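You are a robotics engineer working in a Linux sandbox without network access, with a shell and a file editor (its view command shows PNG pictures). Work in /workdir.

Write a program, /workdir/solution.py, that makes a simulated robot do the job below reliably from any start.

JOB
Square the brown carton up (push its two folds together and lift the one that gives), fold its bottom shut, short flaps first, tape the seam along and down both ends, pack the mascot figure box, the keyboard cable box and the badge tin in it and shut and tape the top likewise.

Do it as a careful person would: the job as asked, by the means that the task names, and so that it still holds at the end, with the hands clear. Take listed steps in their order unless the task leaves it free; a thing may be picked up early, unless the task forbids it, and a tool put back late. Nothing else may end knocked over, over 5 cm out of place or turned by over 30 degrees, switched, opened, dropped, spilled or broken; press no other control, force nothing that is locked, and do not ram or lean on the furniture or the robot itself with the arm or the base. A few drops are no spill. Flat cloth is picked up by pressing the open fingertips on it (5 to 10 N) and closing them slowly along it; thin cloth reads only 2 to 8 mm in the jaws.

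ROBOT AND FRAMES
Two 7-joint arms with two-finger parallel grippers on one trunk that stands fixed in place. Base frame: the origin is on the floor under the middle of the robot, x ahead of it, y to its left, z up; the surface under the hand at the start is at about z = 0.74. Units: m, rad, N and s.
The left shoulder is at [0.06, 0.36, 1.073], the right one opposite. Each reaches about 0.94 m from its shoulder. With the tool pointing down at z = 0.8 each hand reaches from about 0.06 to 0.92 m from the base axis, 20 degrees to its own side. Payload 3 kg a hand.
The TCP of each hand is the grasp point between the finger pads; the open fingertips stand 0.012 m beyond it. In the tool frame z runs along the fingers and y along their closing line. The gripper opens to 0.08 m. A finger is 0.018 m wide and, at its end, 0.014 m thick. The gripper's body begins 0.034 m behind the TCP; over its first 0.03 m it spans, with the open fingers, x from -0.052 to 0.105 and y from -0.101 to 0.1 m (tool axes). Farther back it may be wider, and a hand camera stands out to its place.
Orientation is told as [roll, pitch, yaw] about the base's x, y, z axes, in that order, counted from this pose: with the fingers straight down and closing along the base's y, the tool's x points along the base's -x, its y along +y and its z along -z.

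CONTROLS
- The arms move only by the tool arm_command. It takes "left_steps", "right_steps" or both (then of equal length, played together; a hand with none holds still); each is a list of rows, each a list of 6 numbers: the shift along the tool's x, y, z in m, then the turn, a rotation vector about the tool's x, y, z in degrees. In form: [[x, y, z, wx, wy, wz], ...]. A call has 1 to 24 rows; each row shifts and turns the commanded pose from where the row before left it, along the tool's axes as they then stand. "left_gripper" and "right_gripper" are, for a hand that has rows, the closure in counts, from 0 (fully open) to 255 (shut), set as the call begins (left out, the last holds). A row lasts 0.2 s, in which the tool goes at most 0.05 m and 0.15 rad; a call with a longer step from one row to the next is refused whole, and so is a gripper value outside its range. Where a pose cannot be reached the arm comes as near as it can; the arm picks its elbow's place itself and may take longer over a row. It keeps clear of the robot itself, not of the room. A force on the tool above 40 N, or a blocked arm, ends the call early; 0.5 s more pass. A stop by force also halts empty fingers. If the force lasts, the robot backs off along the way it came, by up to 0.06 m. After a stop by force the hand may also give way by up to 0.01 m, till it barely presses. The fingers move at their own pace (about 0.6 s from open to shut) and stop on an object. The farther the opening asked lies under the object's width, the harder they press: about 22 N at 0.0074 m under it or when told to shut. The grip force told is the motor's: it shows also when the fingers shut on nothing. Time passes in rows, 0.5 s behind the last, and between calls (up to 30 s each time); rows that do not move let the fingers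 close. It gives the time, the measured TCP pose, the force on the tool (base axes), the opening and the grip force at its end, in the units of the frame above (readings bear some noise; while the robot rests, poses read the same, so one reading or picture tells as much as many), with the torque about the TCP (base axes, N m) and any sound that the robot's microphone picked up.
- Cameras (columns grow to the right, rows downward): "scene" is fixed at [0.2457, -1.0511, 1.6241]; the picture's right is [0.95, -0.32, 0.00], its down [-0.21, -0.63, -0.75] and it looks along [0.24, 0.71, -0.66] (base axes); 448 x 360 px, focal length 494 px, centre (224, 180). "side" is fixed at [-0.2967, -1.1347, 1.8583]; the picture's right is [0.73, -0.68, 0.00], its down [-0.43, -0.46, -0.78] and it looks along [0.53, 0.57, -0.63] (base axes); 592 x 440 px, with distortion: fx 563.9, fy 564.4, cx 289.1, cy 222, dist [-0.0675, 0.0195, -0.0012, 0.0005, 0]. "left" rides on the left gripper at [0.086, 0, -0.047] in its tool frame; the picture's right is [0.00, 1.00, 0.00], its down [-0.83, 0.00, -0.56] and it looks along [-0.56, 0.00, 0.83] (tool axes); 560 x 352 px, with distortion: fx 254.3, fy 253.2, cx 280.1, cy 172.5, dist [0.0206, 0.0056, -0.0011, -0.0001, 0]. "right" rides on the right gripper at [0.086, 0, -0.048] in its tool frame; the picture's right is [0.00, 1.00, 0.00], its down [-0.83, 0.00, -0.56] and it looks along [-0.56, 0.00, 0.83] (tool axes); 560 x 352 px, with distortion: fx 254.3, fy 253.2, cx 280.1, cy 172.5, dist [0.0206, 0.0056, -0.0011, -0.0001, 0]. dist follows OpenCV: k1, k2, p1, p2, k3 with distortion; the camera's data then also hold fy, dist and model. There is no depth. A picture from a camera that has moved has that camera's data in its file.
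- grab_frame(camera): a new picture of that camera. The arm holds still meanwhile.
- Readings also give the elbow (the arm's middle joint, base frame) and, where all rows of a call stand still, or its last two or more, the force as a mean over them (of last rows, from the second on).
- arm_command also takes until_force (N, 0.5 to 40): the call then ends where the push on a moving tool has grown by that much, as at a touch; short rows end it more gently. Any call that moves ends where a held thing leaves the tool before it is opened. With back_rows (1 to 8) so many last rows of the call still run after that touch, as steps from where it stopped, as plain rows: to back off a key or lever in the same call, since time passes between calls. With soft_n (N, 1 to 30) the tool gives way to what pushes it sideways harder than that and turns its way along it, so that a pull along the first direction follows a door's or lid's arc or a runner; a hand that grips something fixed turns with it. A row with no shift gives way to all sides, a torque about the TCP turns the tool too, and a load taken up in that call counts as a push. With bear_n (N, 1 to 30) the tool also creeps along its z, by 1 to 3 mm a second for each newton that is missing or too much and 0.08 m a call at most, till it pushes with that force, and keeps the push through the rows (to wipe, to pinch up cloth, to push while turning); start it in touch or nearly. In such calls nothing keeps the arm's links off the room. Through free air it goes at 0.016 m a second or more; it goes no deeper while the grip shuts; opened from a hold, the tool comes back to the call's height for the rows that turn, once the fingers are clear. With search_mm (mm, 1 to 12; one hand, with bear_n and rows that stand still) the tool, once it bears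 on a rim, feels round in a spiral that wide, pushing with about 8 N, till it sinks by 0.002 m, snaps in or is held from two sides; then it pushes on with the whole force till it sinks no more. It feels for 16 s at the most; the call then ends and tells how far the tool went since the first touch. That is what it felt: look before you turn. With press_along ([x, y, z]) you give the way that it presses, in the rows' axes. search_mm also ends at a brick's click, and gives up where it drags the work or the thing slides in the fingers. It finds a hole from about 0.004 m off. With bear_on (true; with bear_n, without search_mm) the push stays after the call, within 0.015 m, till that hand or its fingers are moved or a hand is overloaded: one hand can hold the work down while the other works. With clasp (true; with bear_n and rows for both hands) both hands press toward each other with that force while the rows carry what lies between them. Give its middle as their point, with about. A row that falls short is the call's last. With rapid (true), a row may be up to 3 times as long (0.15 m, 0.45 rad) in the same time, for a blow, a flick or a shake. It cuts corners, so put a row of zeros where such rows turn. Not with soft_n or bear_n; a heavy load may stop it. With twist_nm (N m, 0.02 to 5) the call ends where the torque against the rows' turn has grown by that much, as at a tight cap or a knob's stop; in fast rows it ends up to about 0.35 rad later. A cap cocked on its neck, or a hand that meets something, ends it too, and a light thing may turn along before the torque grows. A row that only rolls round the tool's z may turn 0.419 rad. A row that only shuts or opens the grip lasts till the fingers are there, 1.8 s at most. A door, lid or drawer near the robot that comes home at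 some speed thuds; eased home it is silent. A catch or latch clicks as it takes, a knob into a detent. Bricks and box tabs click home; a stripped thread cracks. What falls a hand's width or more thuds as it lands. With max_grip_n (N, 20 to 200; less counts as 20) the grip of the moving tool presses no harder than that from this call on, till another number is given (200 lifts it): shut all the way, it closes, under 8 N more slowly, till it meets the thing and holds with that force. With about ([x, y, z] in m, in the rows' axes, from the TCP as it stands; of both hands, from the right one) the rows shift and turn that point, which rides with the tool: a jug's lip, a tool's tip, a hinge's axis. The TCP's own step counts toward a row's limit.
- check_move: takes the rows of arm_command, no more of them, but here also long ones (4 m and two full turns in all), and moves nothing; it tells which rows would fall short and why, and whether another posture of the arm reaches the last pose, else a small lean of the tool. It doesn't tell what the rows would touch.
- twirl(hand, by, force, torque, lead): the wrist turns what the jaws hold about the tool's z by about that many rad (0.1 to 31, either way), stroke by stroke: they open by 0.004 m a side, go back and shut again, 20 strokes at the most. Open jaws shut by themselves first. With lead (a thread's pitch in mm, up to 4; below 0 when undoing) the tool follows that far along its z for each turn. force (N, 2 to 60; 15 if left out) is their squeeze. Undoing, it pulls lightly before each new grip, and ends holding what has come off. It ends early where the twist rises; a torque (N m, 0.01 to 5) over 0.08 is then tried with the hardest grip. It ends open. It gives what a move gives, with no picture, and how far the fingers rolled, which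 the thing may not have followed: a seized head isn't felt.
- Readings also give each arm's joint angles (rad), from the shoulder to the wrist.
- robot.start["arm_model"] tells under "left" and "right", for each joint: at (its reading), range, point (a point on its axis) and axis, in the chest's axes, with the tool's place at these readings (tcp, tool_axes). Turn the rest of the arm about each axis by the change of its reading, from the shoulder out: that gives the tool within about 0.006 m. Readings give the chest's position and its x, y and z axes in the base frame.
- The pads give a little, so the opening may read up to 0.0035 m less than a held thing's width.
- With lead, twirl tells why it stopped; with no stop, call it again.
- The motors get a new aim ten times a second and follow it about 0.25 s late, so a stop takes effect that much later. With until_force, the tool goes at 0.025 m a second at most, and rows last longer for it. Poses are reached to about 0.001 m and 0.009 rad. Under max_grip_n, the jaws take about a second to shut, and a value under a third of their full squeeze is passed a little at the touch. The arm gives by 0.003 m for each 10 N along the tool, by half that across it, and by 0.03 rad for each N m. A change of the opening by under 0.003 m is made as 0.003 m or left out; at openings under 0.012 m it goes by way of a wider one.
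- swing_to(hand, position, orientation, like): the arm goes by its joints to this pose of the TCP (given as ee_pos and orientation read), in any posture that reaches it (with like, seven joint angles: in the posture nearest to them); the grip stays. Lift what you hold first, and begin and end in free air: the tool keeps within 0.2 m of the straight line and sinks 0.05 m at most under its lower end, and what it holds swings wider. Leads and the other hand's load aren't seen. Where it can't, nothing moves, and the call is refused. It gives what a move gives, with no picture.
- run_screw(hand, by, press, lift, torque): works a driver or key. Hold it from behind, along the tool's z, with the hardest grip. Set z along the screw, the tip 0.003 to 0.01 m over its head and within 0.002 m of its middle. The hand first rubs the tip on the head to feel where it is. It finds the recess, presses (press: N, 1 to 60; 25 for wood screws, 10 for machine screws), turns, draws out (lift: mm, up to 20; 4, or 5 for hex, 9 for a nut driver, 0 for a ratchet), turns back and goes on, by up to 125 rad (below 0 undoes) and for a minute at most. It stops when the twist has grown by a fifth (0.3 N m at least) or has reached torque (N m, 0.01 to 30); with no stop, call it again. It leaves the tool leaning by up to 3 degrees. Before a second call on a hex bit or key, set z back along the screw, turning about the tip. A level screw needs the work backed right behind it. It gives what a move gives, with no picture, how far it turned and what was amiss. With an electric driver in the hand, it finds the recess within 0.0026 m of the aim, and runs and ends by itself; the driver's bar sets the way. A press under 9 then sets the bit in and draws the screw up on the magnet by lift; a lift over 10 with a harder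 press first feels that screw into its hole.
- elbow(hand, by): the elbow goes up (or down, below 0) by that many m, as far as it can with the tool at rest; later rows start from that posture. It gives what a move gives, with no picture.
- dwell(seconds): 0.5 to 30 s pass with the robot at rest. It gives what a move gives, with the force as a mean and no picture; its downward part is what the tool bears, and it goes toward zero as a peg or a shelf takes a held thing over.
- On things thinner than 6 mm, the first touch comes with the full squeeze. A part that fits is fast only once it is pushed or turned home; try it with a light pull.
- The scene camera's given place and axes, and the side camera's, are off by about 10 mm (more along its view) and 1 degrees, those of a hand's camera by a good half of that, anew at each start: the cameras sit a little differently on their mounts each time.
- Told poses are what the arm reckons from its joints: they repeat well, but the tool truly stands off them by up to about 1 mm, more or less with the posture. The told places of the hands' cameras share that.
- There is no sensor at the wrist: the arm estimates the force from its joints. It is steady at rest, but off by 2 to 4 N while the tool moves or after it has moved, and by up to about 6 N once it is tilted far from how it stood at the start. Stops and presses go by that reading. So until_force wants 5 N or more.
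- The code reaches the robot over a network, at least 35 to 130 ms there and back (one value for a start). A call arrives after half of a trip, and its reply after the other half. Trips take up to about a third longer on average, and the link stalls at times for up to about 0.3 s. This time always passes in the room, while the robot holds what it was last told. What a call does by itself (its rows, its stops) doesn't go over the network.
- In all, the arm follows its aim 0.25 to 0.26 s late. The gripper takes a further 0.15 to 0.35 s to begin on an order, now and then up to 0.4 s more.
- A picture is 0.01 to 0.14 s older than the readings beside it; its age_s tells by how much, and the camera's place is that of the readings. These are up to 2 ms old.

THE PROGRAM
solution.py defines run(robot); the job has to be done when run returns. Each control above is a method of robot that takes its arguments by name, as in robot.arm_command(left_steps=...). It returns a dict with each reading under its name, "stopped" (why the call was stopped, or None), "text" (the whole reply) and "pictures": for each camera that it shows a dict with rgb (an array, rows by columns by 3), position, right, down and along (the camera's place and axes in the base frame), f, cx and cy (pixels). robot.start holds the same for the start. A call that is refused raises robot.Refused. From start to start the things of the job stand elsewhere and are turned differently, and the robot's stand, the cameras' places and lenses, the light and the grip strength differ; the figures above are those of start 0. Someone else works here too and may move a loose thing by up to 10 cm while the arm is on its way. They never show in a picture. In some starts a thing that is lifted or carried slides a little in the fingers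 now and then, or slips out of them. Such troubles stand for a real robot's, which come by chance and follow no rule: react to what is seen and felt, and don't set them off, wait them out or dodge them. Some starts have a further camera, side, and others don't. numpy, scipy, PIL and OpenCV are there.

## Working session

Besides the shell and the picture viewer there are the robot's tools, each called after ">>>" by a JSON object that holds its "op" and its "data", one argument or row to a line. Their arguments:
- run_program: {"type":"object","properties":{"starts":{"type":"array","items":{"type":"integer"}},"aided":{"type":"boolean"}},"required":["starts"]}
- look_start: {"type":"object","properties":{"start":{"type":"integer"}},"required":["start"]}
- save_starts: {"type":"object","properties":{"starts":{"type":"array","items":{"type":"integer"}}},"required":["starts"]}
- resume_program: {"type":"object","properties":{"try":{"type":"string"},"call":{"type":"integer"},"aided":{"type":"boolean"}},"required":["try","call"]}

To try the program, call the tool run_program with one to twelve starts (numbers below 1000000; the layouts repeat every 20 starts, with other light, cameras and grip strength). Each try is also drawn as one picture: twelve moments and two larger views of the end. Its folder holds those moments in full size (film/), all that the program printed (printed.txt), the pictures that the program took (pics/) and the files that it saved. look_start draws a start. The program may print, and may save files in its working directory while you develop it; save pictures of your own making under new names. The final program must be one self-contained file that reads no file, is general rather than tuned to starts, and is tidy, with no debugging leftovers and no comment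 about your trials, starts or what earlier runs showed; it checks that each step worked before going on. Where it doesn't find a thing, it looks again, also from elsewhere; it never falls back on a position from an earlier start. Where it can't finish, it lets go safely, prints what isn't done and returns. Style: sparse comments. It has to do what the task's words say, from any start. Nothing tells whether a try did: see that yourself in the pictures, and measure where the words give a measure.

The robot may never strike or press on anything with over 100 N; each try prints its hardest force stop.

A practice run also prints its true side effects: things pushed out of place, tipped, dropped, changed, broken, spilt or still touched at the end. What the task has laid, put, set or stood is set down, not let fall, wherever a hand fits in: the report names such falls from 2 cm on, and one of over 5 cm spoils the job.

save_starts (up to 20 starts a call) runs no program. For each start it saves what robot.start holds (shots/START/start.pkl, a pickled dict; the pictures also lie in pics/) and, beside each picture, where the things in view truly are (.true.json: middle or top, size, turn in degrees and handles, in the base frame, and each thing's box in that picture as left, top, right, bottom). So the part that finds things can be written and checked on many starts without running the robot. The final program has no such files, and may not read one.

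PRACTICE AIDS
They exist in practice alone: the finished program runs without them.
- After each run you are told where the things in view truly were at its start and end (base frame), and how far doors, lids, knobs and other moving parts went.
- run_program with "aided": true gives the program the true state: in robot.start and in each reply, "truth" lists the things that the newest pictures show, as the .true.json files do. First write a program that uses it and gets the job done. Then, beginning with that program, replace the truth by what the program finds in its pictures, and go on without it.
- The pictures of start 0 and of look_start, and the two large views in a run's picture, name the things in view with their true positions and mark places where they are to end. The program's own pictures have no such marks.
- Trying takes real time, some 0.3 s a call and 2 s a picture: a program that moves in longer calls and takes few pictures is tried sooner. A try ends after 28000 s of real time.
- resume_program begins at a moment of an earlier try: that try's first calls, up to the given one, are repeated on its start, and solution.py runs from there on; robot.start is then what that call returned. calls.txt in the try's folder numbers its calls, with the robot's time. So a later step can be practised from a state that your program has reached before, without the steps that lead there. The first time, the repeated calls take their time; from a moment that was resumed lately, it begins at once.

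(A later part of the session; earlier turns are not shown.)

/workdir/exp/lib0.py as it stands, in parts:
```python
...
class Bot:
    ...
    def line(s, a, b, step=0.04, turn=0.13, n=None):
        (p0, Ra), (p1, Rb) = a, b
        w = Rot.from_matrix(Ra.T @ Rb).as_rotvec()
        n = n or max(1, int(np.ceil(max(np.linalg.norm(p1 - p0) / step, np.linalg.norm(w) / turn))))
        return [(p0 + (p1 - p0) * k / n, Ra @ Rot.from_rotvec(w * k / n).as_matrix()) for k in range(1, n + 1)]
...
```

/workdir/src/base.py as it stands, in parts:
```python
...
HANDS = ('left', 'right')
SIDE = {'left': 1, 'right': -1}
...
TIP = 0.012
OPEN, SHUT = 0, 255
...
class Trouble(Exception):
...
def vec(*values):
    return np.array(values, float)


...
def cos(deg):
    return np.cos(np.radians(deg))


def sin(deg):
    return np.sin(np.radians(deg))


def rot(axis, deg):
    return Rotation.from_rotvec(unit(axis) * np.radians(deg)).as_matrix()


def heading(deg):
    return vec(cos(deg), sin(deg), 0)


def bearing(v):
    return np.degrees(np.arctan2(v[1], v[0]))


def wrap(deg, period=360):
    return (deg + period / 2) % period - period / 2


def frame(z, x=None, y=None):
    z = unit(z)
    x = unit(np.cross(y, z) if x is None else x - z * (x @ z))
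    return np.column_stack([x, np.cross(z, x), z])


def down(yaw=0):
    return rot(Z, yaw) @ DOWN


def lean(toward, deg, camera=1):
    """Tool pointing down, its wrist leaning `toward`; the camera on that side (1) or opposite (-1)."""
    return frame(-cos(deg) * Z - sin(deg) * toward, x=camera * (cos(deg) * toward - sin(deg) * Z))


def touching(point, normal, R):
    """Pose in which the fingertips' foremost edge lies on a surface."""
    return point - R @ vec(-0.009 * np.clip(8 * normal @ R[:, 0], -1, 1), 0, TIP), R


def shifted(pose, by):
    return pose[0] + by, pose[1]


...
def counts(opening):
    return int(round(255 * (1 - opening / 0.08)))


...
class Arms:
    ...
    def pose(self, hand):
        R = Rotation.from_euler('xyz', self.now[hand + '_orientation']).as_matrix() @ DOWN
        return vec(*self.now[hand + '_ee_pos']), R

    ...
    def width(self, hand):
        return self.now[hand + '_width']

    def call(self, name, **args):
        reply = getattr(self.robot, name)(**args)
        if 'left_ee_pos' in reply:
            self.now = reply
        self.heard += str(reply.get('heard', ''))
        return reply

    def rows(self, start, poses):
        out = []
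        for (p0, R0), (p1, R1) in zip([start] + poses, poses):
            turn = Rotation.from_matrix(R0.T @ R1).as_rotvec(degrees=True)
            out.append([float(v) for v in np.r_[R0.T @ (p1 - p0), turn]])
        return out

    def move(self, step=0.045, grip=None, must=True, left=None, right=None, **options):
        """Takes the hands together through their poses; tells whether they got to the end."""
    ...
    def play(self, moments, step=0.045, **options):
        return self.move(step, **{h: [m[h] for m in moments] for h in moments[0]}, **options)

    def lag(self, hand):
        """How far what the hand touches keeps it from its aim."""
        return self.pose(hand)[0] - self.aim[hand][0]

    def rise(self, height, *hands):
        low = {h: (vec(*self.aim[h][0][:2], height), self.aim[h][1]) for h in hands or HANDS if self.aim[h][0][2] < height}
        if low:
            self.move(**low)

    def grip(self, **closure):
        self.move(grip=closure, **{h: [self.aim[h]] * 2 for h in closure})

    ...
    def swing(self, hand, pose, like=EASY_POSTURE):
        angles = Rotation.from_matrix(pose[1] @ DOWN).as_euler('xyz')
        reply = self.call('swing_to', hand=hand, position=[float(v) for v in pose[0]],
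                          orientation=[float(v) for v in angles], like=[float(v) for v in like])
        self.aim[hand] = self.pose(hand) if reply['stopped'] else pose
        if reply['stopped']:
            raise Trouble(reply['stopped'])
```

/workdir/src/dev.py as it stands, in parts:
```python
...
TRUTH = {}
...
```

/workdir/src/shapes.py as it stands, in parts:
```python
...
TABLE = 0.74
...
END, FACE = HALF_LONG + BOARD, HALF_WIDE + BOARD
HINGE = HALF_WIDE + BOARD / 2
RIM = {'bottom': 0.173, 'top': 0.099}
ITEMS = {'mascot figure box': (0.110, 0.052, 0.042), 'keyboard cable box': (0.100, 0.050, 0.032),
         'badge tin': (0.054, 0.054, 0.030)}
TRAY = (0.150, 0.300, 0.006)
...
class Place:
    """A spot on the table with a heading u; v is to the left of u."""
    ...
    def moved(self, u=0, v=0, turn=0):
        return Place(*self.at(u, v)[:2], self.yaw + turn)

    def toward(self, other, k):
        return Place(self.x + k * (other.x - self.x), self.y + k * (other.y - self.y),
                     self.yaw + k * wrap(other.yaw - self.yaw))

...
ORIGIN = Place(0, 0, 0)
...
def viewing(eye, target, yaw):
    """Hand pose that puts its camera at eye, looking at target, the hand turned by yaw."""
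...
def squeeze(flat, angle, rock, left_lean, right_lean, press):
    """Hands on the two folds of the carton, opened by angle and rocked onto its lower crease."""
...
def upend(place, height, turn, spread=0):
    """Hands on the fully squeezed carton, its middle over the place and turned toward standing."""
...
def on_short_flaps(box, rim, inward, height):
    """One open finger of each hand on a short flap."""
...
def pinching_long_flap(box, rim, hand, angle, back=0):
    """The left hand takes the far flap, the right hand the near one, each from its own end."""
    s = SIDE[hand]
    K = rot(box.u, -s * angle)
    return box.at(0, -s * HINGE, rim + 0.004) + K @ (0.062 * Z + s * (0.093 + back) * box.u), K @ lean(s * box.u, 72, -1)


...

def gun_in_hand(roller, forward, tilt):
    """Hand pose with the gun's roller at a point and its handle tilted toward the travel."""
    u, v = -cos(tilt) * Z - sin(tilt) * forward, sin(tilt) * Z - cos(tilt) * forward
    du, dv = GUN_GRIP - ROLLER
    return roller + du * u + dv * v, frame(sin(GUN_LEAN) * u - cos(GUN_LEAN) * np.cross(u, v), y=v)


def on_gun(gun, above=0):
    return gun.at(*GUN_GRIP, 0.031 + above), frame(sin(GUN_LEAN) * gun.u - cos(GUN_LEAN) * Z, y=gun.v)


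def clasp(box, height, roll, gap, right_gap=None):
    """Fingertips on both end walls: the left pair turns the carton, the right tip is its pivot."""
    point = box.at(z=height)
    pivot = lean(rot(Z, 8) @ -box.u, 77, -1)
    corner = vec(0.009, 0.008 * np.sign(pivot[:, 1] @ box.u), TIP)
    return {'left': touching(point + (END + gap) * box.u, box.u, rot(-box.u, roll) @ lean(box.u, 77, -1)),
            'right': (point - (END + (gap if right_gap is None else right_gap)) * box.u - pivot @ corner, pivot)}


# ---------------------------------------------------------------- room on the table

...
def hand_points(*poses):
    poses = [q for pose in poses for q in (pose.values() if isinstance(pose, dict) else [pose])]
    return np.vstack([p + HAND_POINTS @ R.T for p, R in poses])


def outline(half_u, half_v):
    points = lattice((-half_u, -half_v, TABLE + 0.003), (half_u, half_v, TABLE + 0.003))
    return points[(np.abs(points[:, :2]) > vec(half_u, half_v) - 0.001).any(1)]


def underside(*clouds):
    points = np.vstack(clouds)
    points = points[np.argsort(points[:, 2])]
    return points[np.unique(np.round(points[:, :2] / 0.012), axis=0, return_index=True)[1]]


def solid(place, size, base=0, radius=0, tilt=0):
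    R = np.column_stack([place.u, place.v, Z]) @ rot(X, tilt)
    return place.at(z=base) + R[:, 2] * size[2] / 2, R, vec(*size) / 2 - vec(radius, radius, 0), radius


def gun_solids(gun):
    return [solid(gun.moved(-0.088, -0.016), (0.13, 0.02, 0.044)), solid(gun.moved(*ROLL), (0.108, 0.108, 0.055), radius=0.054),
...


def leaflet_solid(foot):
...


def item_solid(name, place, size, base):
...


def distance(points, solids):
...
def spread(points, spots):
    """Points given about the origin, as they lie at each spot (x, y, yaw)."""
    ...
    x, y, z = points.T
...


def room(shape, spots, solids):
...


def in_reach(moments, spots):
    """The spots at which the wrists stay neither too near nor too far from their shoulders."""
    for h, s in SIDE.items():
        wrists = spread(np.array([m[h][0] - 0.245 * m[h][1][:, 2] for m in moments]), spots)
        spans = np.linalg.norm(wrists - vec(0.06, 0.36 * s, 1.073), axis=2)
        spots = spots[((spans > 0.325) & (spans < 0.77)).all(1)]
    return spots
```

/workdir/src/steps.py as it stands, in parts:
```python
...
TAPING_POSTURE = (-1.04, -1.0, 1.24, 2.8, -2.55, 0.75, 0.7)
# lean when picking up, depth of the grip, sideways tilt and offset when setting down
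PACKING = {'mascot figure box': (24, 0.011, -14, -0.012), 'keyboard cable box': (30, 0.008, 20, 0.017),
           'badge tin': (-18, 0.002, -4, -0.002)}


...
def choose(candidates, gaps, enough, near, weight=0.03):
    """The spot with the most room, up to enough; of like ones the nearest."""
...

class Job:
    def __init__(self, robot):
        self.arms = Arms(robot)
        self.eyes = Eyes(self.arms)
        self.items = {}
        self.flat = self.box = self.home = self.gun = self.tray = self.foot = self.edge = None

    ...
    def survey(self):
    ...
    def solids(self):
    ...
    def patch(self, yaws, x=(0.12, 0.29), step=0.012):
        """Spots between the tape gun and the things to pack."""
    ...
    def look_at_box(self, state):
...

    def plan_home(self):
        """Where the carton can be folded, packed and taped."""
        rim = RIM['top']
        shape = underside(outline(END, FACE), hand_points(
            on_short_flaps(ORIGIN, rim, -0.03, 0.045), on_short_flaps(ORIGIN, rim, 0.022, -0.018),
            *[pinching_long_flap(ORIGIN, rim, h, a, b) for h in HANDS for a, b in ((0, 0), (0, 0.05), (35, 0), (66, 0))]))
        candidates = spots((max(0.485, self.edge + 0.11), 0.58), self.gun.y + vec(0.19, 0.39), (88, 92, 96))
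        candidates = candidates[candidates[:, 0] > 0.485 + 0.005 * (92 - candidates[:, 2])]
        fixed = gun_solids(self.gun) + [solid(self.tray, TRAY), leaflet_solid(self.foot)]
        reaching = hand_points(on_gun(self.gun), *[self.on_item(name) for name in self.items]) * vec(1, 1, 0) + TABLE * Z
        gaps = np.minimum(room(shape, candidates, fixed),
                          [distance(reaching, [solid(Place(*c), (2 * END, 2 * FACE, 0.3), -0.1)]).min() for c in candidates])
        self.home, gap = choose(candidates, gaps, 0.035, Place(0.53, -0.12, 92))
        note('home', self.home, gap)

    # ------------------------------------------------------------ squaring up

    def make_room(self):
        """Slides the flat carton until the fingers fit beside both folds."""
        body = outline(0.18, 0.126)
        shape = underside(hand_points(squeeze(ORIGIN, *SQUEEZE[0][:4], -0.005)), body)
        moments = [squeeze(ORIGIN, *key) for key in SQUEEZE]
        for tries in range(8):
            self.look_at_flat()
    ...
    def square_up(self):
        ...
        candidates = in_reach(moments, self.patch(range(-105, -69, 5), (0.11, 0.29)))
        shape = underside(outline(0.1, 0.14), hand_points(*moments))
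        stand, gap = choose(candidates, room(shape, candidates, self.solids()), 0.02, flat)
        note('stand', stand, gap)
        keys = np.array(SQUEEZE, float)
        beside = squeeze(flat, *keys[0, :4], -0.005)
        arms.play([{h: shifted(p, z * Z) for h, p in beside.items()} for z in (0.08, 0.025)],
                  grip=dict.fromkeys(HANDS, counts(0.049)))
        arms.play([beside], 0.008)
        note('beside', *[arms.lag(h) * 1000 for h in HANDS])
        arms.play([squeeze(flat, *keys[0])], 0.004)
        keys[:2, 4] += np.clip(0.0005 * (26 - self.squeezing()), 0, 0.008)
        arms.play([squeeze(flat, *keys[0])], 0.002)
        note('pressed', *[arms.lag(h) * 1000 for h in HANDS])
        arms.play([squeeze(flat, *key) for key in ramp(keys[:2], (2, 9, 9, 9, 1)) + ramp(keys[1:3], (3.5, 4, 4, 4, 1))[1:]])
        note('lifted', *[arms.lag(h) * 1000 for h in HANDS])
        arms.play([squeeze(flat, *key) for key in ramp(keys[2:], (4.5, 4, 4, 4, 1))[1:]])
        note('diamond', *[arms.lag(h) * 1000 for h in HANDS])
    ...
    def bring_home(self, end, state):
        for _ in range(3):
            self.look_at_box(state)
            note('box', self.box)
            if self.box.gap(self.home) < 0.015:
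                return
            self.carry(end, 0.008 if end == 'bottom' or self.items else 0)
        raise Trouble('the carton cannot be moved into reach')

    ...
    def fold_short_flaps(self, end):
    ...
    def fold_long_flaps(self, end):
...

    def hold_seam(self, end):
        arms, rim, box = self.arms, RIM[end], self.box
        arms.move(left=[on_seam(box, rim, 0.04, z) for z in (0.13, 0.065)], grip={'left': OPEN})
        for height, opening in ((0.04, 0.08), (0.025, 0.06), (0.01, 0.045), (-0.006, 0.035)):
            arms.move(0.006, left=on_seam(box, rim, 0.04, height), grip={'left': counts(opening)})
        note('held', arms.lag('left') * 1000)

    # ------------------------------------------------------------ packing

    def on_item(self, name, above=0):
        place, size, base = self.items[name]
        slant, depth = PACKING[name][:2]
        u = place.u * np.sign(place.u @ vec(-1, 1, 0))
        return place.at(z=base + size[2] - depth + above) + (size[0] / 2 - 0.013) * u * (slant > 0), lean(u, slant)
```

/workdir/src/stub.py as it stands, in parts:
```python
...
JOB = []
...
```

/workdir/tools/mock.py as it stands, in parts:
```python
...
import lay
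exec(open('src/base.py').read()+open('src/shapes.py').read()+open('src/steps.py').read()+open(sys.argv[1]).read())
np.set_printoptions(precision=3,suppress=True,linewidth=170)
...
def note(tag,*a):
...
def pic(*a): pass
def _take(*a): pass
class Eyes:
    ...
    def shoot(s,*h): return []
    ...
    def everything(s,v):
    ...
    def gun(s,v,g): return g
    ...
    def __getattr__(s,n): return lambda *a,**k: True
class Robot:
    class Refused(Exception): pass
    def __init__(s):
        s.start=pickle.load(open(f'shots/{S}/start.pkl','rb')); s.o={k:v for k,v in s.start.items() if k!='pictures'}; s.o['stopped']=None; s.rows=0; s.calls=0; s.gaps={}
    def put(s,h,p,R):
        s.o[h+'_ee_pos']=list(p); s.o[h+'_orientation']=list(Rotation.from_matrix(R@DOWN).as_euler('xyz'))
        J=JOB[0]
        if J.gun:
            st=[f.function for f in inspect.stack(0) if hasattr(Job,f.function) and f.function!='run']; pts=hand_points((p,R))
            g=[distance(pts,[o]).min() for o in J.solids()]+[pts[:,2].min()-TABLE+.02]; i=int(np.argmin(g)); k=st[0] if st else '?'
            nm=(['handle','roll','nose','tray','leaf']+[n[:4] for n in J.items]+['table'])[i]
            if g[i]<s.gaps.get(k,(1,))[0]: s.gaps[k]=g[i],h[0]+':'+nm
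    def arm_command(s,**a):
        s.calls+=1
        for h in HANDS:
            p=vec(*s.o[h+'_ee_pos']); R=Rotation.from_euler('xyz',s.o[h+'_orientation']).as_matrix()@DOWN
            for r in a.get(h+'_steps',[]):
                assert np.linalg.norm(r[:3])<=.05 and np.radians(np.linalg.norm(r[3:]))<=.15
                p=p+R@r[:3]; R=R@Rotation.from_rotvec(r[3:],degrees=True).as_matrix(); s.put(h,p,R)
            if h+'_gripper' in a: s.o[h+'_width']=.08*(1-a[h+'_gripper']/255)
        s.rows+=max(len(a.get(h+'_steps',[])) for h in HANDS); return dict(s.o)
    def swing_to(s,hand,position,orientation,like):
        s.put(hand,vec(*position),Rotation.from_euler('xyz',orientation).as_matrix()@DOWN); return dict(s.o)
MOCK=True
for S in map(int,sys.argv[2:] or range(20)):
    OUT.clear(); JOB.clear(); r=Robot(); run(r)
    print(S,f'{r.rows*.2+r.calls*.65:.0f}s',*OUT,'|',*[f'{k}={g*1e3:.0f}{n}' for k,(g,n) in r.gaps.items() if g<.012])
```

```bash
cd /workdir; python3 - <<'E'
import re
b=open('src/base.py').read()
b=b.replace('''    def lag(self, hand):
        """How far what the hand touches keeps it from its aim."""
        return self.pose(hand)[0] - self.aim[hand][0]
''','''    def make_way(self, moments):
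        """Lowers the elbows until the hands can go through these poses."""
        for _ in range(4):
            reply = self.call('check_move', **{h + '_steps': self.rows(self.aim[h], [m[h] for m in moments]) for h in moments[0]})
            short = [h for h in HANDS if h + ' hand would fall short' in reply]
            note('way', short, *[str(reply[h + ' hand would fall short'])[:150] for h in short])
            if not short:
                return
            self.call('elbow', hand=short[0], by=-0.07)

    def lag(self, hand, point=vec(0, 0, 0)):
        """How far what the hand touches keeps a point of it from its aim."""
        (p, R), (aim, aim_R) = self.pose(hand), self.aim[hand]
        return p - aim + (R - aim_R) @ point
''')
open('src/base.py','w').write(b)

s=open('src/shapes.py').read()
s=s.replace('''def gun_in_hand(''','''def on_lid(box, rim, height):
    return box.at(-0.015, 0, rim + 0.006 + TIP + height), rot(box.v, 8) @ down(box.yaw + 130)


def gun_in_hand(''')
i=s.index('def clasp('); j=s.index('# ---------------------------------------------------------------- room')
s=s[:i]+'''def clasp(place, height, roll, left_gap, right_gap):
    """Fingertips on both end walls: the left pair turns the carton, the right tip is its pivot."""
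    point, u = place.at(z=height), place.u
    pivot = lean(rot(Z, 8) @ -u, 77, -1)
    corner = vec(0.009, 0.008 * np.sign(pivot[:, 1] @ u), TIP)
    return {'left': touching(point + (END + left_gap) * u, u, rot(u, roll) @ lean(u, 77, -1)),
            'right': (point - (END + right_gap) * u - pivot @ corner, pivot)}


def on_item(item, slant, depth, yaw, above=0):
    place, size, base = item
    return place.at(z=base + size[2] - depth + above) + (size[0] / 2 - 0.013) * heading(yaw) * (slant > 0), lean(heading(yaw), slant)


def in_box(box, tilt, along, height):
    """The near flap passes between the hand and its camera."""
    return box.at(along, HINGE - 0.038, height), rot(-box.v, tilt) @ rot(box.u, 18) @ frame(-Z, y=box.u)


'''+s[j:]
s=s.replace('''def in_reach(moments, spots):
    """The spots at which the wrists stay neither too near nor too far from their shoulders."""
    for h, s in SIDE.items():
        wrists = spread(np.array([m[h][0] - 0.245 * m[h][1][:, 2] for m in moments]), spots)
        spans = np.linalg.norm(wrists - vec(0.06, 0.36 * s, 1.073), axis=2)
        spots = spots[((spans > 0.325) & (spans < 0.77)).all(1)]
    return spots''','''def leeway(moments, spots=ORIGIN.spot):
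    """How far the wrists stay from being too near to, or too far from, their shoulders."""
    spans = [np.linalg.norm(spread(np.array([p - 0.245 * R[:, 2]]), spots)[:, 0] - vec(0.06, 0.36 * SIDE[h], 1.073), axis=1)
             for m in moments for h, (p, R) in m.items()]
    return np.minimum(np.min(spans, 0) - 0.325, 0.77 - np.max(spans, 0))


def in_reach(moments, spots):
    return spots[leeway(moments, spots) > 0]''')
open('src/shapes.py','w').write(s)

t=open('src/steps.py').read()
t=t.replace('''        reaching = hand_points(on_gun(self.gun), *[self.on_item(name) for name in self.items]) * vec(1, 1, 0) + TABLE * Z
''','''        reaching = hand_points(on_gun(self.gun), *map(self.best_grasp, self.items)) * vec(1, 1, 0) + TABLE * Z
''')
t=t.replace('''on_short_flaps(ORIGIN, rim, 0.022, -0.018),
''','''on_short_flaps(ORIGIN, rim, 0.022, -0.018),
            clasp(ORIGIN.moved(0, -RISING[1]), RISING[0], 0, 0.012, 0.012),
''')
t=t.replace('''        arms.play([beside], 0.008)
''','''        arms.make_way([beside] + [squeeze(flat, *key) for key in keys] + [upend(stand, 0.21, t) for t in (30, 60, 90)]
                      + [upend(stand, 0.126, 90, s) for s in (0, 0.056)])
        arms.play([beside], 0.008)
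''')
t=t.replace('''PACKING = {''','''# where the end walls are clasped: height above the taped face, then offset from the middle
TIPPING, RISING = (0.034, 0.042), (0.086, 0.033)
PACKING = {''').replace('''# lean when picking up, depth of the grip, sideways tilt and offset when setting down
# where the end walls are clasped: height above the taped face, then offset from the middle
TIPPING, RISING = (0.034, 0.042), (0.086, 0.033)
''','''# where the end walls are clasped: distance from the taped face, offset from the middle
TIPPING, RISING = (0.034, 0.042), (0.086, 0.033)
# lean when picking up, depth of the grip, sideways tilt and offset when setting down
''')
i=t.index('    # ------------------------------------------------------------ packing')
t=t[:i]+'''    # ------------------------------------------------------------ taping

    def take_gun(self):
        arms = self.arms
        for _ in range(4):
            arms.rise(TABLE + 0.28, 'right')
            arms.move(right=viewing(self.gun.at(-0.13, -0.02, 0.3), self.gun.at(-0.02), self.gun.yaw), grip={'right': OPEN})
            self.gun = self.eyes.gun(self.eyes.shoot('right'), self.gun)
            arms.move(right=[on_gun(self.gun, 0.15), on_gun(self.gun, 0.04)], grip={'right': counts(0.06)})
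            if arms.move(0.008, right=on_gun(self.gun), until_force=12, must=False):
                arms.grip(right=SHUT)
                note('gun', arms.width('right'))
                if 0.016 < arms.width('right') < 0.028:
                    arms.move(right=on_gun(self.gun, 0.3))
                    return
                arms.grip(right=OPEN)
        raise Trouble('the tape gun cannot be picked up')

    def return_gun(self):
        arms = self.arms
        arms.move(right=[on_gun(self.gun, 0.3), on_gun(self.gun, 0.02)])
        arms.move(0.004, right=on_gun(self.gun, -0.002), until_force=10, must=False)
        arms.grip(right=counts(0.06))
        arms.move(right=on_gun(self.gun, 0.3))

    def tape(self, end):
        arms = self.arms
        self.take_gun()
        low, high = (vec(0.45, -0.46, 1.2), down(0)), gun_in_hand(vec(0.55, -0.44, 1.05), Y, -10)
        arms.move(right=low)
        arms.swing('right', high, TAPING_POSTURE)
        note('swung')
        self.lay_tape(end)
        arms.move(right=high)
        arms.swing('right', low)
        self.return_gun()

    def lay_tape(self, end):
        """Up the right end wall, along the seam, down the left end wall, and cuts the tape there."""
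        arms, rim, box = self.arms, RIM[end], self.box
        p, R = gun_in_hand(vec(0, 0, 0), X, 0)
        roller, error = -R.T @ p, vec(0, 0, 0)

        def at(along, height, tilt):
            return gun_in_hand(box.at(along, 0, rim + 0.006 + height) + error, box.u, tilt)

        def bear(key, normal, lag):
            nonlocal error
            for _ in range(6):
                arms.move(0.004, right=at(*key))
                missing = lag - arms.lag('right', roller) @ normal
                note('bear', missing * 1000, error * 1000)
                if abs(missing) < 0.0013:
                    return
                error = error - missing * normal
            raise Trouble('the tape gun does not find the carton')

        def corner(side, tilts):
            return [at(side * (END + 0.006 * sin(a)), 0.009 * cos(a) - 0.002, t) for a, t in tilts]

        aside = [(box.at(s, 0, rim + z), lean(box.u, t)) for s, z, t in ((0.04, 0.08, 12), (0.07, 0.22, 25), (0.14, 0.36, 45))]
        arms.move(right=[at(-0.18, 0.07, -10), at(-0.155, 0, -25), at(-0.14, -0.055, -46)])
        bear((-END - 0.007, -0.055, -46), -box.u, 0.004)
        arms.move(0.008, right=[at(-END - 0.006, -0.002, -46)] + corner(-1, ((68, -42), (45, -38), (22, -32), (0, -26)))
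                  + [at(-0.07, 0.007, -12)])
        bear((-0.07, 0.007, -12), Z, 0.003)
        error = error * Z
        note('on top')
        arms.move(left=aside)
        arms.move(0.012, right=[at(0.04, 0.007, 20), at(0.095, 0.007, 45)])
        note('edge', arms.lag('right', roller) * 1000)
        arms.move(left=[aside[1], on_lid(box, rim, 0.1), on_lid(box, rim, 0.015)])
        arms.move(0.004, left=on_lid(box, rim, -0.008))
        note('lid', arms.lag('left') * 1000)
        arms.move(0.006, right=corner(1, ((0, 54), (22, 56), (45, 58), (68, 58), (90, 58))) + [at(END + 0.006, -0.015, 58)])
        bear((END + 0.006, -0.015, 58), box.u, 0.004)
        arms.heard = ''
        arms.move(0.008, right=at(END + 0.006, -0.078, 58))
        note('down', arms.lag('right', roller) * 1000)
        arms.move(right=[at(END + 0.007, -0.078, t) for t in range(54, 33, -4)])
        note('cut', arms.lag('right', roller) * 1000, arms.heard)
        arms.move(0.008, right=at(0.15, -0.07, 36))
        note('off', arms.heard)
        arms.move(left=[on_lid(box, rim, 0.1), *aside[1:], shifted(aside[2], 0.2 * box.u + 0.05 * Z)])
        arms.move(right=[at(0.15, 0.03, 20), at(0.05, 0.05, 0), at(-0.18, 0.07, -10)])

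    # ------------------------------------------------------------ turning over

    def quarter_turn(self, start, goal, corners, rolls):
        """Turns the carton about the line between its clasped end walls; corners are (v, z) from that line."""
        arms = self.arms

        def height(turn):
            return max(-v * sin(turn) - z * cos(turn) for v, z in corners)

        def hands(k, lift, left_gap=-0.005, right_gap=None):
            return clasp(start.toward(goal, k), height(90 * k) + lift, rolls[0] + k * (rolls[1] - rolls[0]),
                         left_gap, left_gap if right_gap is None else right_gap)

        arms.play([hands(0, 0.1, 0.03), hands(0, 0.04, 0.018)], grip={'left': counts(0.05), 'right': SHUT})
        arms.play([hands(0, 0, 0.012)], 0.015)
        arms.play([hands(0, 0, 0.004, 0.012), hands(0, 0, -0.004, 0.012), hands(0, 0, -0.009, -0.001)], 0.004)
        start = start.moved(-0.004)
        note('clasp', *[arms.lag(h) * 1000 for h in HANDS])
        arms.play([hands(0, 0.006), hands(0, 0.014)] + [hands(k, 0.014 + 0.02 * sin(180 * k)) for k in np.linspace(0.05, 1, 20)], 0.03)
        note('turned', *[arms.lag(h) * 1000 for h in HANDS])
        arms.play([hands(1, 0), hands(1, 0, 0.004)], 0.004)
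        arms.play([hands(1, 0.003, 0.012), hands(1, 0.05, 0.018), hands(1, 0.12, 0.03)])

    def turn_over(self):
        arms, tall = self.arms, RIM['bottom'] + 0.007
        moments = [clasp(ORIGIN.moved(0, TIPPING[0]), FACE + TIPPING[1], -45, 0.012, 0.012),
                   clasp(ORIGIN.moved(0, RISING[0]), FACE + RISING[1], -90, 0.012, 0.012)]
        shape = underside(outline(END, tall / 2) + tall / 2 * Y, hand_points(*moments))
        candidates = in_reach(moments, self.patch(range(75, 106, 5), (0.17, 0.38)))
        face, gap = choose(candidates, room(shape, candidates, self.solids()), 0.025, self.box.moved(0, -0.06), 0.06)
        note('flip', face, gap)
        arms.play([{h: (self.box.at(0.2 * s, 0, 0.36), lean(s * self.box.u, 25, -1)) for h, s in SIDE.items()}])
        self.quarter_turn(self.box.moved(0, TIPPING[1]), face.moved(0, TIPPING[0]),
                          [(v - TIPPING[1], TIPPING[0] - z) for v in (-FACE, FACE) for z in (0, tall)], (-45, 45))
        self.quarter_turn(face.moved(0, RISING[0]), self.home.moved(0, -RISING[1]),
                          [(v - RISING[0], z - RISING[1]) for v in (0, tall) for z in (-FACE, FACE)], (-90, 0))
        self.box = self.home
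        arms.play([{h: (self.box.at(0.2 * s, 0, 0.3), down(0)) for h, s in SIDE.items()}])

    # ------------------------------------------------------------ packing

    def best_grasp(self, name, box=None):
        item = self.items[name]
        yaws = range(0, 226, 15) if 'tin' in name else wrap(item[0].yaw + vec(-90, 90)) + 90
        grasps = [on_item(item, *PACKING[name][:2], yaw) for yaw in yaws]
        near = [item_solid(n, *other) for n, other in self.items.items() if n != name and 'tin' not in name]
        near += [solid(box, (2 * END, 2 * FACE, 0.18))] if box else [solid(Place(0.55, self.gun.y + 0.2, 0), (0.3, 0.3, 0.18))]
        return max(grasps, key=lambda g: min(distance(hand_points(g), near).min(), 0.04) + min(leeway([{'left': g}])[0], 0.08)
                   - 0.01 * abs(wrap(bearing(g[1][:, 0]) - 140)) / 90 - (g[1][1, 0] < -0.7))

    def pick(self, name):
        arms = self.arms
        for _ in range(4):
            p, R = self.best_grasp(name, self.box)
            place, yaw = self.items[name][0], bearing(R[:, 0])
            arms.rise(TABLE + 0.28, 'left')
            arms.move(left=[(arms.aim['left'][0], down(-60)),
                            viewing(place.at(z=0.3) + 0.1 * heading(yaw), place.at(), yaw + 180)], grip={'left': counts(0.072)})
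            self.items[name] = self.eyes.item(name, self.eyes.shoot('left'), self.items[name])
            if self.items[name][0].gap(place) > 0.03:
                continue
            p, R = self.best_grasp(name, self.box)
            arms.move(left=[(p + 0.2 * Z, R), (p + 0.035 * Z, R)])
            if arms.move(0.008, left=(p, R), until_force=12, must=False):
                arms.grip(left=SHUT)
                arms.move(left=(p + 0.27 * Z, R))
                note('picked', name, arms.width('left'))
                if abs(arms.width('left') - ITEMS[name][1]) < 0.006:
                    return
            arms.grip(left=counts(0.072))
        raise Trouble(f'the {name} cannot be picked up')

    def pack(self, name):
        arms, key = self.arms, PACKING[name][2:]
        self.pick(name)
        del self.items[name]
        box = self.box = self.eyes.box(self.eyes.shoot('right'), self.box, ('top', 'open'))
        arms.move(left=[(arms.aim['left'][0], down(-60)), in_box(box, *key, 0.29), in_box(box, *key, 0.23)])
        arms.move(0.005, left=in_box(box, *key, 0.07), until_force=7, must=False)
        note('placed', name, (arms.pose('left')[0] - box.at()) * 1000)
        arms.grip(left=counts(0.068))
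        arms.move(0.025, left=in_box(box, *key, 0.25))
        arms.move(left=viewing(box.at(0, 0.02, 0.36), box.at(), 0))
        self.eyes.shoot('left'); t = TRUTH[name]
        note('lies', (np.array([box.u, box.v, Z]) @ (vec(*t['centre']) - box.at())) * 1000, t['yaw'], t['tilt'])
'''
open('src/steps.py','w').write(t)
E
cat > exp/m2.py <<'E'
def state(J, box, home):
    J.flat, J.gun, J.items, J.tray, J.foot, J.edge = J.eyes.everything([])
    J.box, J.home = box, home
def rest(J):
    A = J.arms
    J.tape('bottom'); J.look_at_box(('bottom', 'shut')); note('box', J.box); pic(A, 'scene')
    J.turn_over(); J.bring_home('top', ('top', 'open')); pic(A, 'scene')
    for name in ITEMS:
        A.move(right=viewing(J.box.at(-0.24, 0.17, 0.43), J.box.at(-0.05, 0, 0.12), 15)); J.pack(name)
    shut(J, 'top'); J.tape('top'); J.look_at_box(('top', 'shut')); pic(A, 'scene', 'side')
def shut(J, end):
    J.bring_home(end, (end, 'open'))
    J.fold_short_flaps(end); J.look_at_box((end, 'shorts')); note('box', J.box)
    J.fold_long_flaps(end); J.look_at_box((end, 'ajar')); note('box', J.box); J.hold_seam(end)
def run(robot):
    J = Job(robot); JOB.append(J); _take(robot.start); A = J.arms
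    try:
        J.survey(); J.plan_home(); J.square_up(); shut(J, 'bottom'); rest(J)
    except (Trouble, robot.Refused) as e:
        note('TROUBLE', e); print('TROUBLE', e); pic(A, 'scene', 'side')
E
python3 - <<'E'
s=open('/workdir/tools/mock.py').read()
s=s.replace("    def swing_to(","    def check_move(s,**a): return {}\n    def swing_to(").replace("MOCK=True","MOCK=True\nimport collections\nTRUTH=collections.defaultdict(lambda:dict(centre=[0,0,0],yaw=0,tilt=0))\n_lag=Arms.lag\nArms.lag=lambda s,h,p=None: _lag(s,h) if p is None else vec(0,0,.003)+.004*np.sign((s.aim[h][0]-JOB[0].box.at())@JOB[0].box.u)*JOB[0].box.u")
s=s.replace("s.o[h+'_width']=.08*(1-a[h+'_gripper']/255)","s.o[h+'_width']=max(.08*(1-a[h+'_gripper']/255),{'take_gun':.022,'pick':.051}.get(next(f.function for f in inspect.stack(0) if hasattr(Job,f.function)),0))")
s=s.replace("if g[i]<s.gaps","if (k,nm) not in (('take_gun','handle'),('return_gun','handle')) and not (k=='pick' and nm==list(J.items)[0][:4]) and g[i]<s.gaps")
open('/workdir/tools/mock.py','w').write(s)
E
time python3 tools/mock.py exp/m2.py
```

```text
0 448s home (0.58,-0.18,96) 20 slide (0.58,-0.24,-85) stand (0.51,-0.21,-95) 24 flip (0.68,-0.19,90) 25 | slide=3r:roll square_up=5r:roll lay_tape=-5r:roll quarter_turn=10l:masc
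1 440s home (0.51,-0.02,88) 32 stand (0.52,-0.10,-100) 24 flip (0.57,-0.02,90) 31 | square_up=8l:masc quarter_turn=-10l:masc
2 441s home (0.53,-0.12,96) 10 slide (0.37,-0.15,-85) stand (0.36,-0.14,-105) 20 flip (0.44,-0.22,75) 25 | slide=3r:roll square_up=1r:roll lay_tape=-2r:roll quarter_turn=10r:roll
3 433s home (0.58,-0.12,96) 17 stand (0.50,-0.17,-100) 21 flip (0.52,-0.22,95) 26 | square_up=11r:roll lay_tape=-2r:roll quarter_turn=-5l:masc
4 441s home (0.52,-0.09,88) 25 slide (0.41,-0.16,-85) stand (0.39,-0.15,-105) 22 flip (0.43,-0.21,85) 26 | slide=3r:roll lay_tape=-5r:roll quarter_turn=-1l:masc
5 447s home (0.52,-0.11,92) 27 slide (0.48,-0.19,-95) stand (0.48,-0.17,-100) 23 flip (0.62,-0.12,85) 25 | slide=12r:roll lay_tape=-2r:roll quarter_turn=10l:masc
6 431s home (0.51,-0.18,88) 24 stand (0.51,-0.24,-90) 23 flip (0.57,-0.18,105) 31 | quarter_turn=5l:badg
7 440s home (0.58,-0.17,88) 19 slide (0.47,-0.26,-75) stand (0.45,-0.25,-95) 20 flip (0.52,-0.32,85) 27 | slide=3r:roll square_up=9r:roll lay_tape=1r:roll quarter_turn=-7l:masc
8 432s home (0.54,-0.14,96) 22 stand (0.42,-0.19,-85) 20 flip (0.54,-0.17,105) 25 | lay_tape=-2r:roll quarter_turn=9l:keyb
9 431s home (0.58,-0.16,88) 21 stand (0.43,-0.25,-100) 30 flip (0.52,-0.28,90) 25 | lay_tape=1r:roll quarter_turn=-9l:masc
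10 442s home (0.48,-0.06,96) 15 stand (0.48,-0.10,-100) 21 flip (0.53,-0.04,105) 26 | lay_tape=10r:handle quarter_turn=2l:badg
11 450s home (0.51,-0.07,92) 18 slide (0.59,-0.13,-73) slide (0.59,-0.12,-80) stand (0.51,-0.12,-100) 20 flip (0.57,-0.17,85) 26 | slide=5r:roll square_up=9r:roll
12 430s home (0.51,-0.17,96) 30 stand (0.42,-0.23,-85) 23 flip (0.58,-0.23,105) 26 | lay_tape=-5r:roll quarter_turn=-1l:masc
13 450s home (0.57,-0.13,96) 11 slide (0.59,-0.14,-95) stand (0.52,-0.11,-100) 22 flip (0.66,-0.12,75) 27 | slide=3r:roll square_up=8r:roll lay_tape=1r:roll quarter_turn=11r:roll
14 441s home (0.51,-0.12,88) 28 slide (0.53,-0.21,-105) stand (0.51,-0.21,-95) 28 flip (0.57,-0.17,105) 28 | quarter_turn=5l:keyb
15 469s home (0.50,-0.21,92) 11 slide (0.38,-0.24,-51) slide (0.37,-0.24,-75) slide (0.37,-0.23,-75) stand (0.36,-0.22,-100) 20 flip (0.61,-0.21,75) 25 | slide=3r:roll square_up=6r:roll lay_tape=-2r:roll quarter_turn=11r:roll
16 444s home (0.58,-0.04,96) 18 slide (0.45,-0.08,-80) stand (0.42,-0.09,-70) 21 flip (0.47,-0.05,95) 28 | slide=3r:roll square_up=6r:roll lay_tape=-5r:roll quarter_turn=-7l:masc
17 434s home (0.51,-0.18,96) 14 stand (0.47,-0.21,-100) 20 flip (0.56,-0.19,105) 28 | square_up=5l:tray lay_tape=6r:handle quarter_turn=-7l:masc
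18 447s home (0.58,-0.06,92) 17 slide (0.47,-0.14,-70) stand (0.46,-0.13,-105) 26 flip (0.68,-0.10,80) 29 | slide=3r:roll square_up=2r:roll lay_tape=-2r:roll quarter_turn=10l:masc
19 451s home (0.58,-0.13,96) 17 slide (0.48,-0.18,-80) stand (0.46,-0.15,-85) 20 flip (0.65,-0.13,80) 24 | lay_tape=-5r:roll
real	6m16.955s
user	6m3.096s
sys	0m2.933s
```

```bash
cd /workdir; python3 - <<'E'
s=open('tools/mock.py').read()
s=s.replace("class Robot:","def stack():\n    f=sys._getframe(1); o=[]\n    while f:\n        if hasattr(Job,f.f_code.co_name) and f.f_code.co_name!='run': o.append(f.f_code.co_name)\n        f=f.f_back\n    return o\nclass Robot:")
s=s.replace("st=[f.function for f in inspect.stack(0) if hasattr(Job,f.function) and f.function!='run']","st=stack()").replace("next(f.function for f in inspect.stack(0) if hasattr(Job,f.function))","(stack()+[0])[0]")
s=s.replace("g[i],h[0]+':'+nm","g[i],h[0]+':'+nm+(f'{p.round(2)}{R[2,0]:.2f}' if g[i]<0 else '')").replace("if (k,nm) not in","if not(k in('tape','lay_tape') and i<3) and (k,nm) not in")
open('tools/mock.py','w').write(s)
E
time python3 tools/mock.py exp/m2.py 1 9
```

```text
1 440s home (0.51,-0.02,88) 32 stand (0.52,-0.10,-100) 24 flip (0.57,-0.02,90) 31 | square_up=8l:masc quarter_turn=-10l:masc[0.53 0.1  0.86]0.69
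9 431s home (0.58,-0.16,88) 21 stand (0.43,-0.25,-100) 30 flip (0.52,-0.28,90) 25 | quarter_turn=-9l:masc[ 0.62 -0.03  0.82]0.97
real	0m18.513s
user	0m16.639s
sys	0m0.249s
```

```bash
cd /workdir; python3 - <<'E'
s=open('src/shapes.py').read()
i=s.index('def leeway'); j=s.index('def in_reach')
s=s[:i]+'''def leeway(moments, spots=ORIGIN.spot):
    """How far the wrists stay from being too near to, or too far from, their shoulders."""
    spans = []
    for h, (p, R) in [hand for moment in moments for hand in moment.items()]:
        tcp, wrist = spread(np.array([p, p - 0.207 * R[:, 2]]), spots).transpose(1, 0, 2)
        axis, arm = (tcp - wrist) / 0.207, wrist - vec(0.06, 0.36 * SIDE[h], 1.073)
        spans.append(np.hypot((arm * axis).sum(1), np.linalg.norm(np.cross(arm, axis), axis=1) - 0.088))
    return np.minimum(np.min(spans, 0) - 0.24, 0.7 - np.max(spans, 0))


'''+s[j:]
open('src/shapes.py','w').write(s)
t=open('src/steps.py').read()
i=t.index('    def plan_home'); j=t.index('    # ------------------------------------------------------------ squaring up')
t=t[:i]+'''    def elbow_room(self, candidates):
        """The room there is to fold, pack and tape the carton at these spots."""
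        rim = RIM['top']
        shape = underside(outline(END, FACE), hand_points(
            on_short_flaps(ORIGIN, rim, -0.03, 0.045), on_short_flaps(ORIGIN, rim, 0.022, -0.018),
            *[pinching_long_flap(ORIGIN, rim, h, a, b) for h in HANDS for a, b in ((0, 0), (0, 0.05), (35, 0), (66, 0))]))
        fixed = gun_solids(self.gun) + [solid(self.tray, TRAY), leaflet_solid(self.foot)]
        reaching = hand_points(on_gun(self.gun), *map(self.best_grasp, self.items)) * vec(1, 1, 0) + TABLE * Z
        x, yaw = candidates[:, 0], candidates[:, 2]
        return np.min([room(shape, candidates, fixed),
                       [distance(reaching, [solid(Place(*c), (2 * END, 2 * FACE, 0.3), -0.1)]).min() for c in candidates],
                       0.015 + leeway([{'left': on_lid(ORIGIN, RIM['bottom'], 0.1)}], candidates),
                       x - 0.465 - 0.005 * np.maximum(92 - yaw, 0), x - self.edge - 0.085, 0.045 - 0.005 * np.abs(yaw - 92)], 0)

    def plan_home(self):
        candidates = spots((0.48, 0.58), self.gun.y + vec(0.19, 0.39), (89, 92, 95))
        self.home, self.home_room = choose(candidates, self.elbow_room(candidates), 0.035, Place(0.53, -0.12, 92))
        note('home', self.home, self.home_room)

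'''+t[j:]
t=t.replace('''            if self.box.gap(self.home) < 0.015:
                return''','''            if self.elbow_room(self.box.spot)[0] > min(0.015, self.home_room - 0.006):
                return''')
t=t.replace('self.flat = self.box = self.home = self.gun = self.tray = self.foot = self.edge = None','self.flat = self.box = self.gun = self.tray = self.foot = self.edge = None\n        self.home = self.home_room = None')
i=t.index('    def turn_over'); j=t.index('    # ------------------------------------------------------------ packing')
t=t[:i]+'''    def free_spot(self, body, moments, x, near):
        candidates = in_reach(moments, self.patch(range(77, 108, 5), x))
        shape = underside(body, hand_points(*moments))
        spot, gap = choose(candidates, room(shape, candidates, self.solids()), 0.018, near, 0.06)
        note('flip', spot, gap)
        return spot

    def turn_over(self):
        arms, tall = self.arms, RIM['bottom'] + 0.007
        upright = self.free_spot(outline(END, FACE), [clasp(ORIGIN.moved(0, -RISING[1]), RISING[0], 0, 0.012, 0.012)],
                                 (0.11, 0.33), self.home)
        face = self.free_spot(outline(END, tall / 2) + tall / 2 * Y,
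                              [clasp(ORIGIN.moved(0, TIPPING[0]), FACE + TIPPING[1], 45, 0.012, 0.012),
                               clasp(ORIGIN.moved(0, RISING[0]), FACE + RISING[1], -90, 0.012, 0.012)],
                              (0.17, 0.38), upright.moved(0, -0.06))
        arms.play([{h: (self.box.at(0.2 * s, 0, 0.36), lean(s * self.box.u, 25, -1)) for h, s in SIDE.items()}])
        self.quarter_turn(self.box.moved(0, TIPPING[1]), face.moved(0, TIPPING[0]),
                          [(v - TIPPING[1], TIPPING[0] - z) for v in (-FACE, FACE) for z in (0, tall)], (-45, 45))
        self.quarter_turn(face.moved(0, RISING[0]), upright.moved(0, -RISING[1]),
                          [(v - RISING[0], z - RISING[1]) for v in (0, tall) for z in (-FACE, FACE)], (-90, 0))
        self.box = upright
        arms.play([{h: (upright.at(0.2 * s, 0, 0.3), down(0)) for h, s in SIDE.items()}])

'''+t[j:]
t=t.replace('(0.086, 0.033)','(0.088, 0.033)')
open('src/steps.py','w').write(t)
E
(python3 tools/mock.py exp/m2.py 0 1 2 3 4 5 6 7 8 9 > /tmp/a.txt 2>&1 &  python3 tools/mock.py exp/m2.py 10 11 12 13 14 15 16 17 18 19 > /tmp/b.txt 2>&1; wait); cat /tmp/a.txt /tmp/b.txt | sed -e 's/slide ([^)]*)/S/g' -e 's/slide=[^ ]*//' -e 's/stand ([^)]*)//' 
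```

```text
0 442s home (0.57,-0.21,92) 35 S  24 flip (0.60,-0.19,92) 19 flip (0.68,-0.19,92) 18 |  square_up=5r:roll quarter_turn=10l:masc
1 440s home (0.52,-0.12,92) 39  30 flip (0.51,-0.12,87) 19 flip (0.57,-0.13,87) 28 | square_up=8l:masc
2 454s home (0.51,-0.15,95) 30 S  20 flip (0.55,-0.09,92) 20 flip (0.46,-0.20,92) 18 |  square_up=1r:roll
3 445s home (0.52,-0.17,92) 36  21 flip (0.46,-0.17,87) 18 flip (0.52,-0.20,97) 18 | square_up=11r:roll
4 440s home (0.50,-0.15,92) 37 S  22 flip (0.51,-0.15,92) 14 flip (0.50,-0.20,82) 18 | 
5 447s home (0.50,-0.18,92) 37 S  23 flip (0.51,-0.15,97) 20 flip (0.59,-0.14,77) 18 |  quarter_turn=1l:leaf
6 433s home (0.52,-0.22,92) 39  26 flip (0.52,-0.20,87) 18 flip (0.58,-0.22,102) 27 |
7 453s home (0.52,-0.23,92) 32 S  20 flip (0.54,-0.25,102) 13 flip (0.52,-0.28,102) 18 |  square_up=9r:roll
8 432s home (0.55,-0.16,92) 35  20 flip (0.55,-0.16,97) 18 flip (0.61,-0.20,97) 18 |
9 445s home (0.50,-0.23,92) 37  30 flip (0.46,-0.22,77) 19 flip (0.51,-0.28,77) 18 |
10 455s home (0.50,-0.09,92) 34  21 flip (0.48,-0.07,82) 18 flip (0.53,-0.10,97) 21 |
11 450s home (0.52,-0.12,92) 39 S S  20 flip (0.51,-0.08,92) 17 flip (0.57,-0.09,107) 18 |  square_up=9r:roll
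12 444s home (0.52,-0.16,95) 28  23 flip (0.52,-0.21,97) 20 flip (0.59,-0.23,97) 20 |
13 463s home (0.51,-0.14,89) 28 S  28 flip (0.47,-0.12,82) 19 flip (0.53,-0.20,87) 19 |  square_up=8r:roll
14 440s home (0.52,-0.16,92) 37 S  25 flip (0.51,-0.17,87) 19 flip (0.57,-0.20,87) 18 |
15 482s home (0.52,-0.23,92) 39 S S S  20 flip (0.50,-0.17,92) 18 flip (0.61,-0.18,77) 18 |  square_up=6r:roll
16 454s home (0.55,-0.08,92) 32 S  21 flip (0.57,-0.09,107) 16 flip (0.66,-0.09,107) 15 |  square_up=10r:roll
17 448s home (0.51,-0.21,92) 33  20 flip (0.46,-0.21,77) 16 flip (0.52,-0.24,92) 20 | square_up=5l:tray
18 460s home (0.58,-0.11,92) 30 S  26 flip (0.58,-0.08,97) 16 flip (0.68,-0.08,82) 22 |  square_up=2r:roll
19 463s home (0.55,-0.15,92) 35 S  20 flip (0.55,-0.14,102) 19 flip (0.62,-0.14,77) 20 |
```

```bash
cd /workdir; ./mk.sh src/base.py src/shapes.py src/dev.py src/stub.py src/steps.py exp/m2.py
```

```text
(no output)
```

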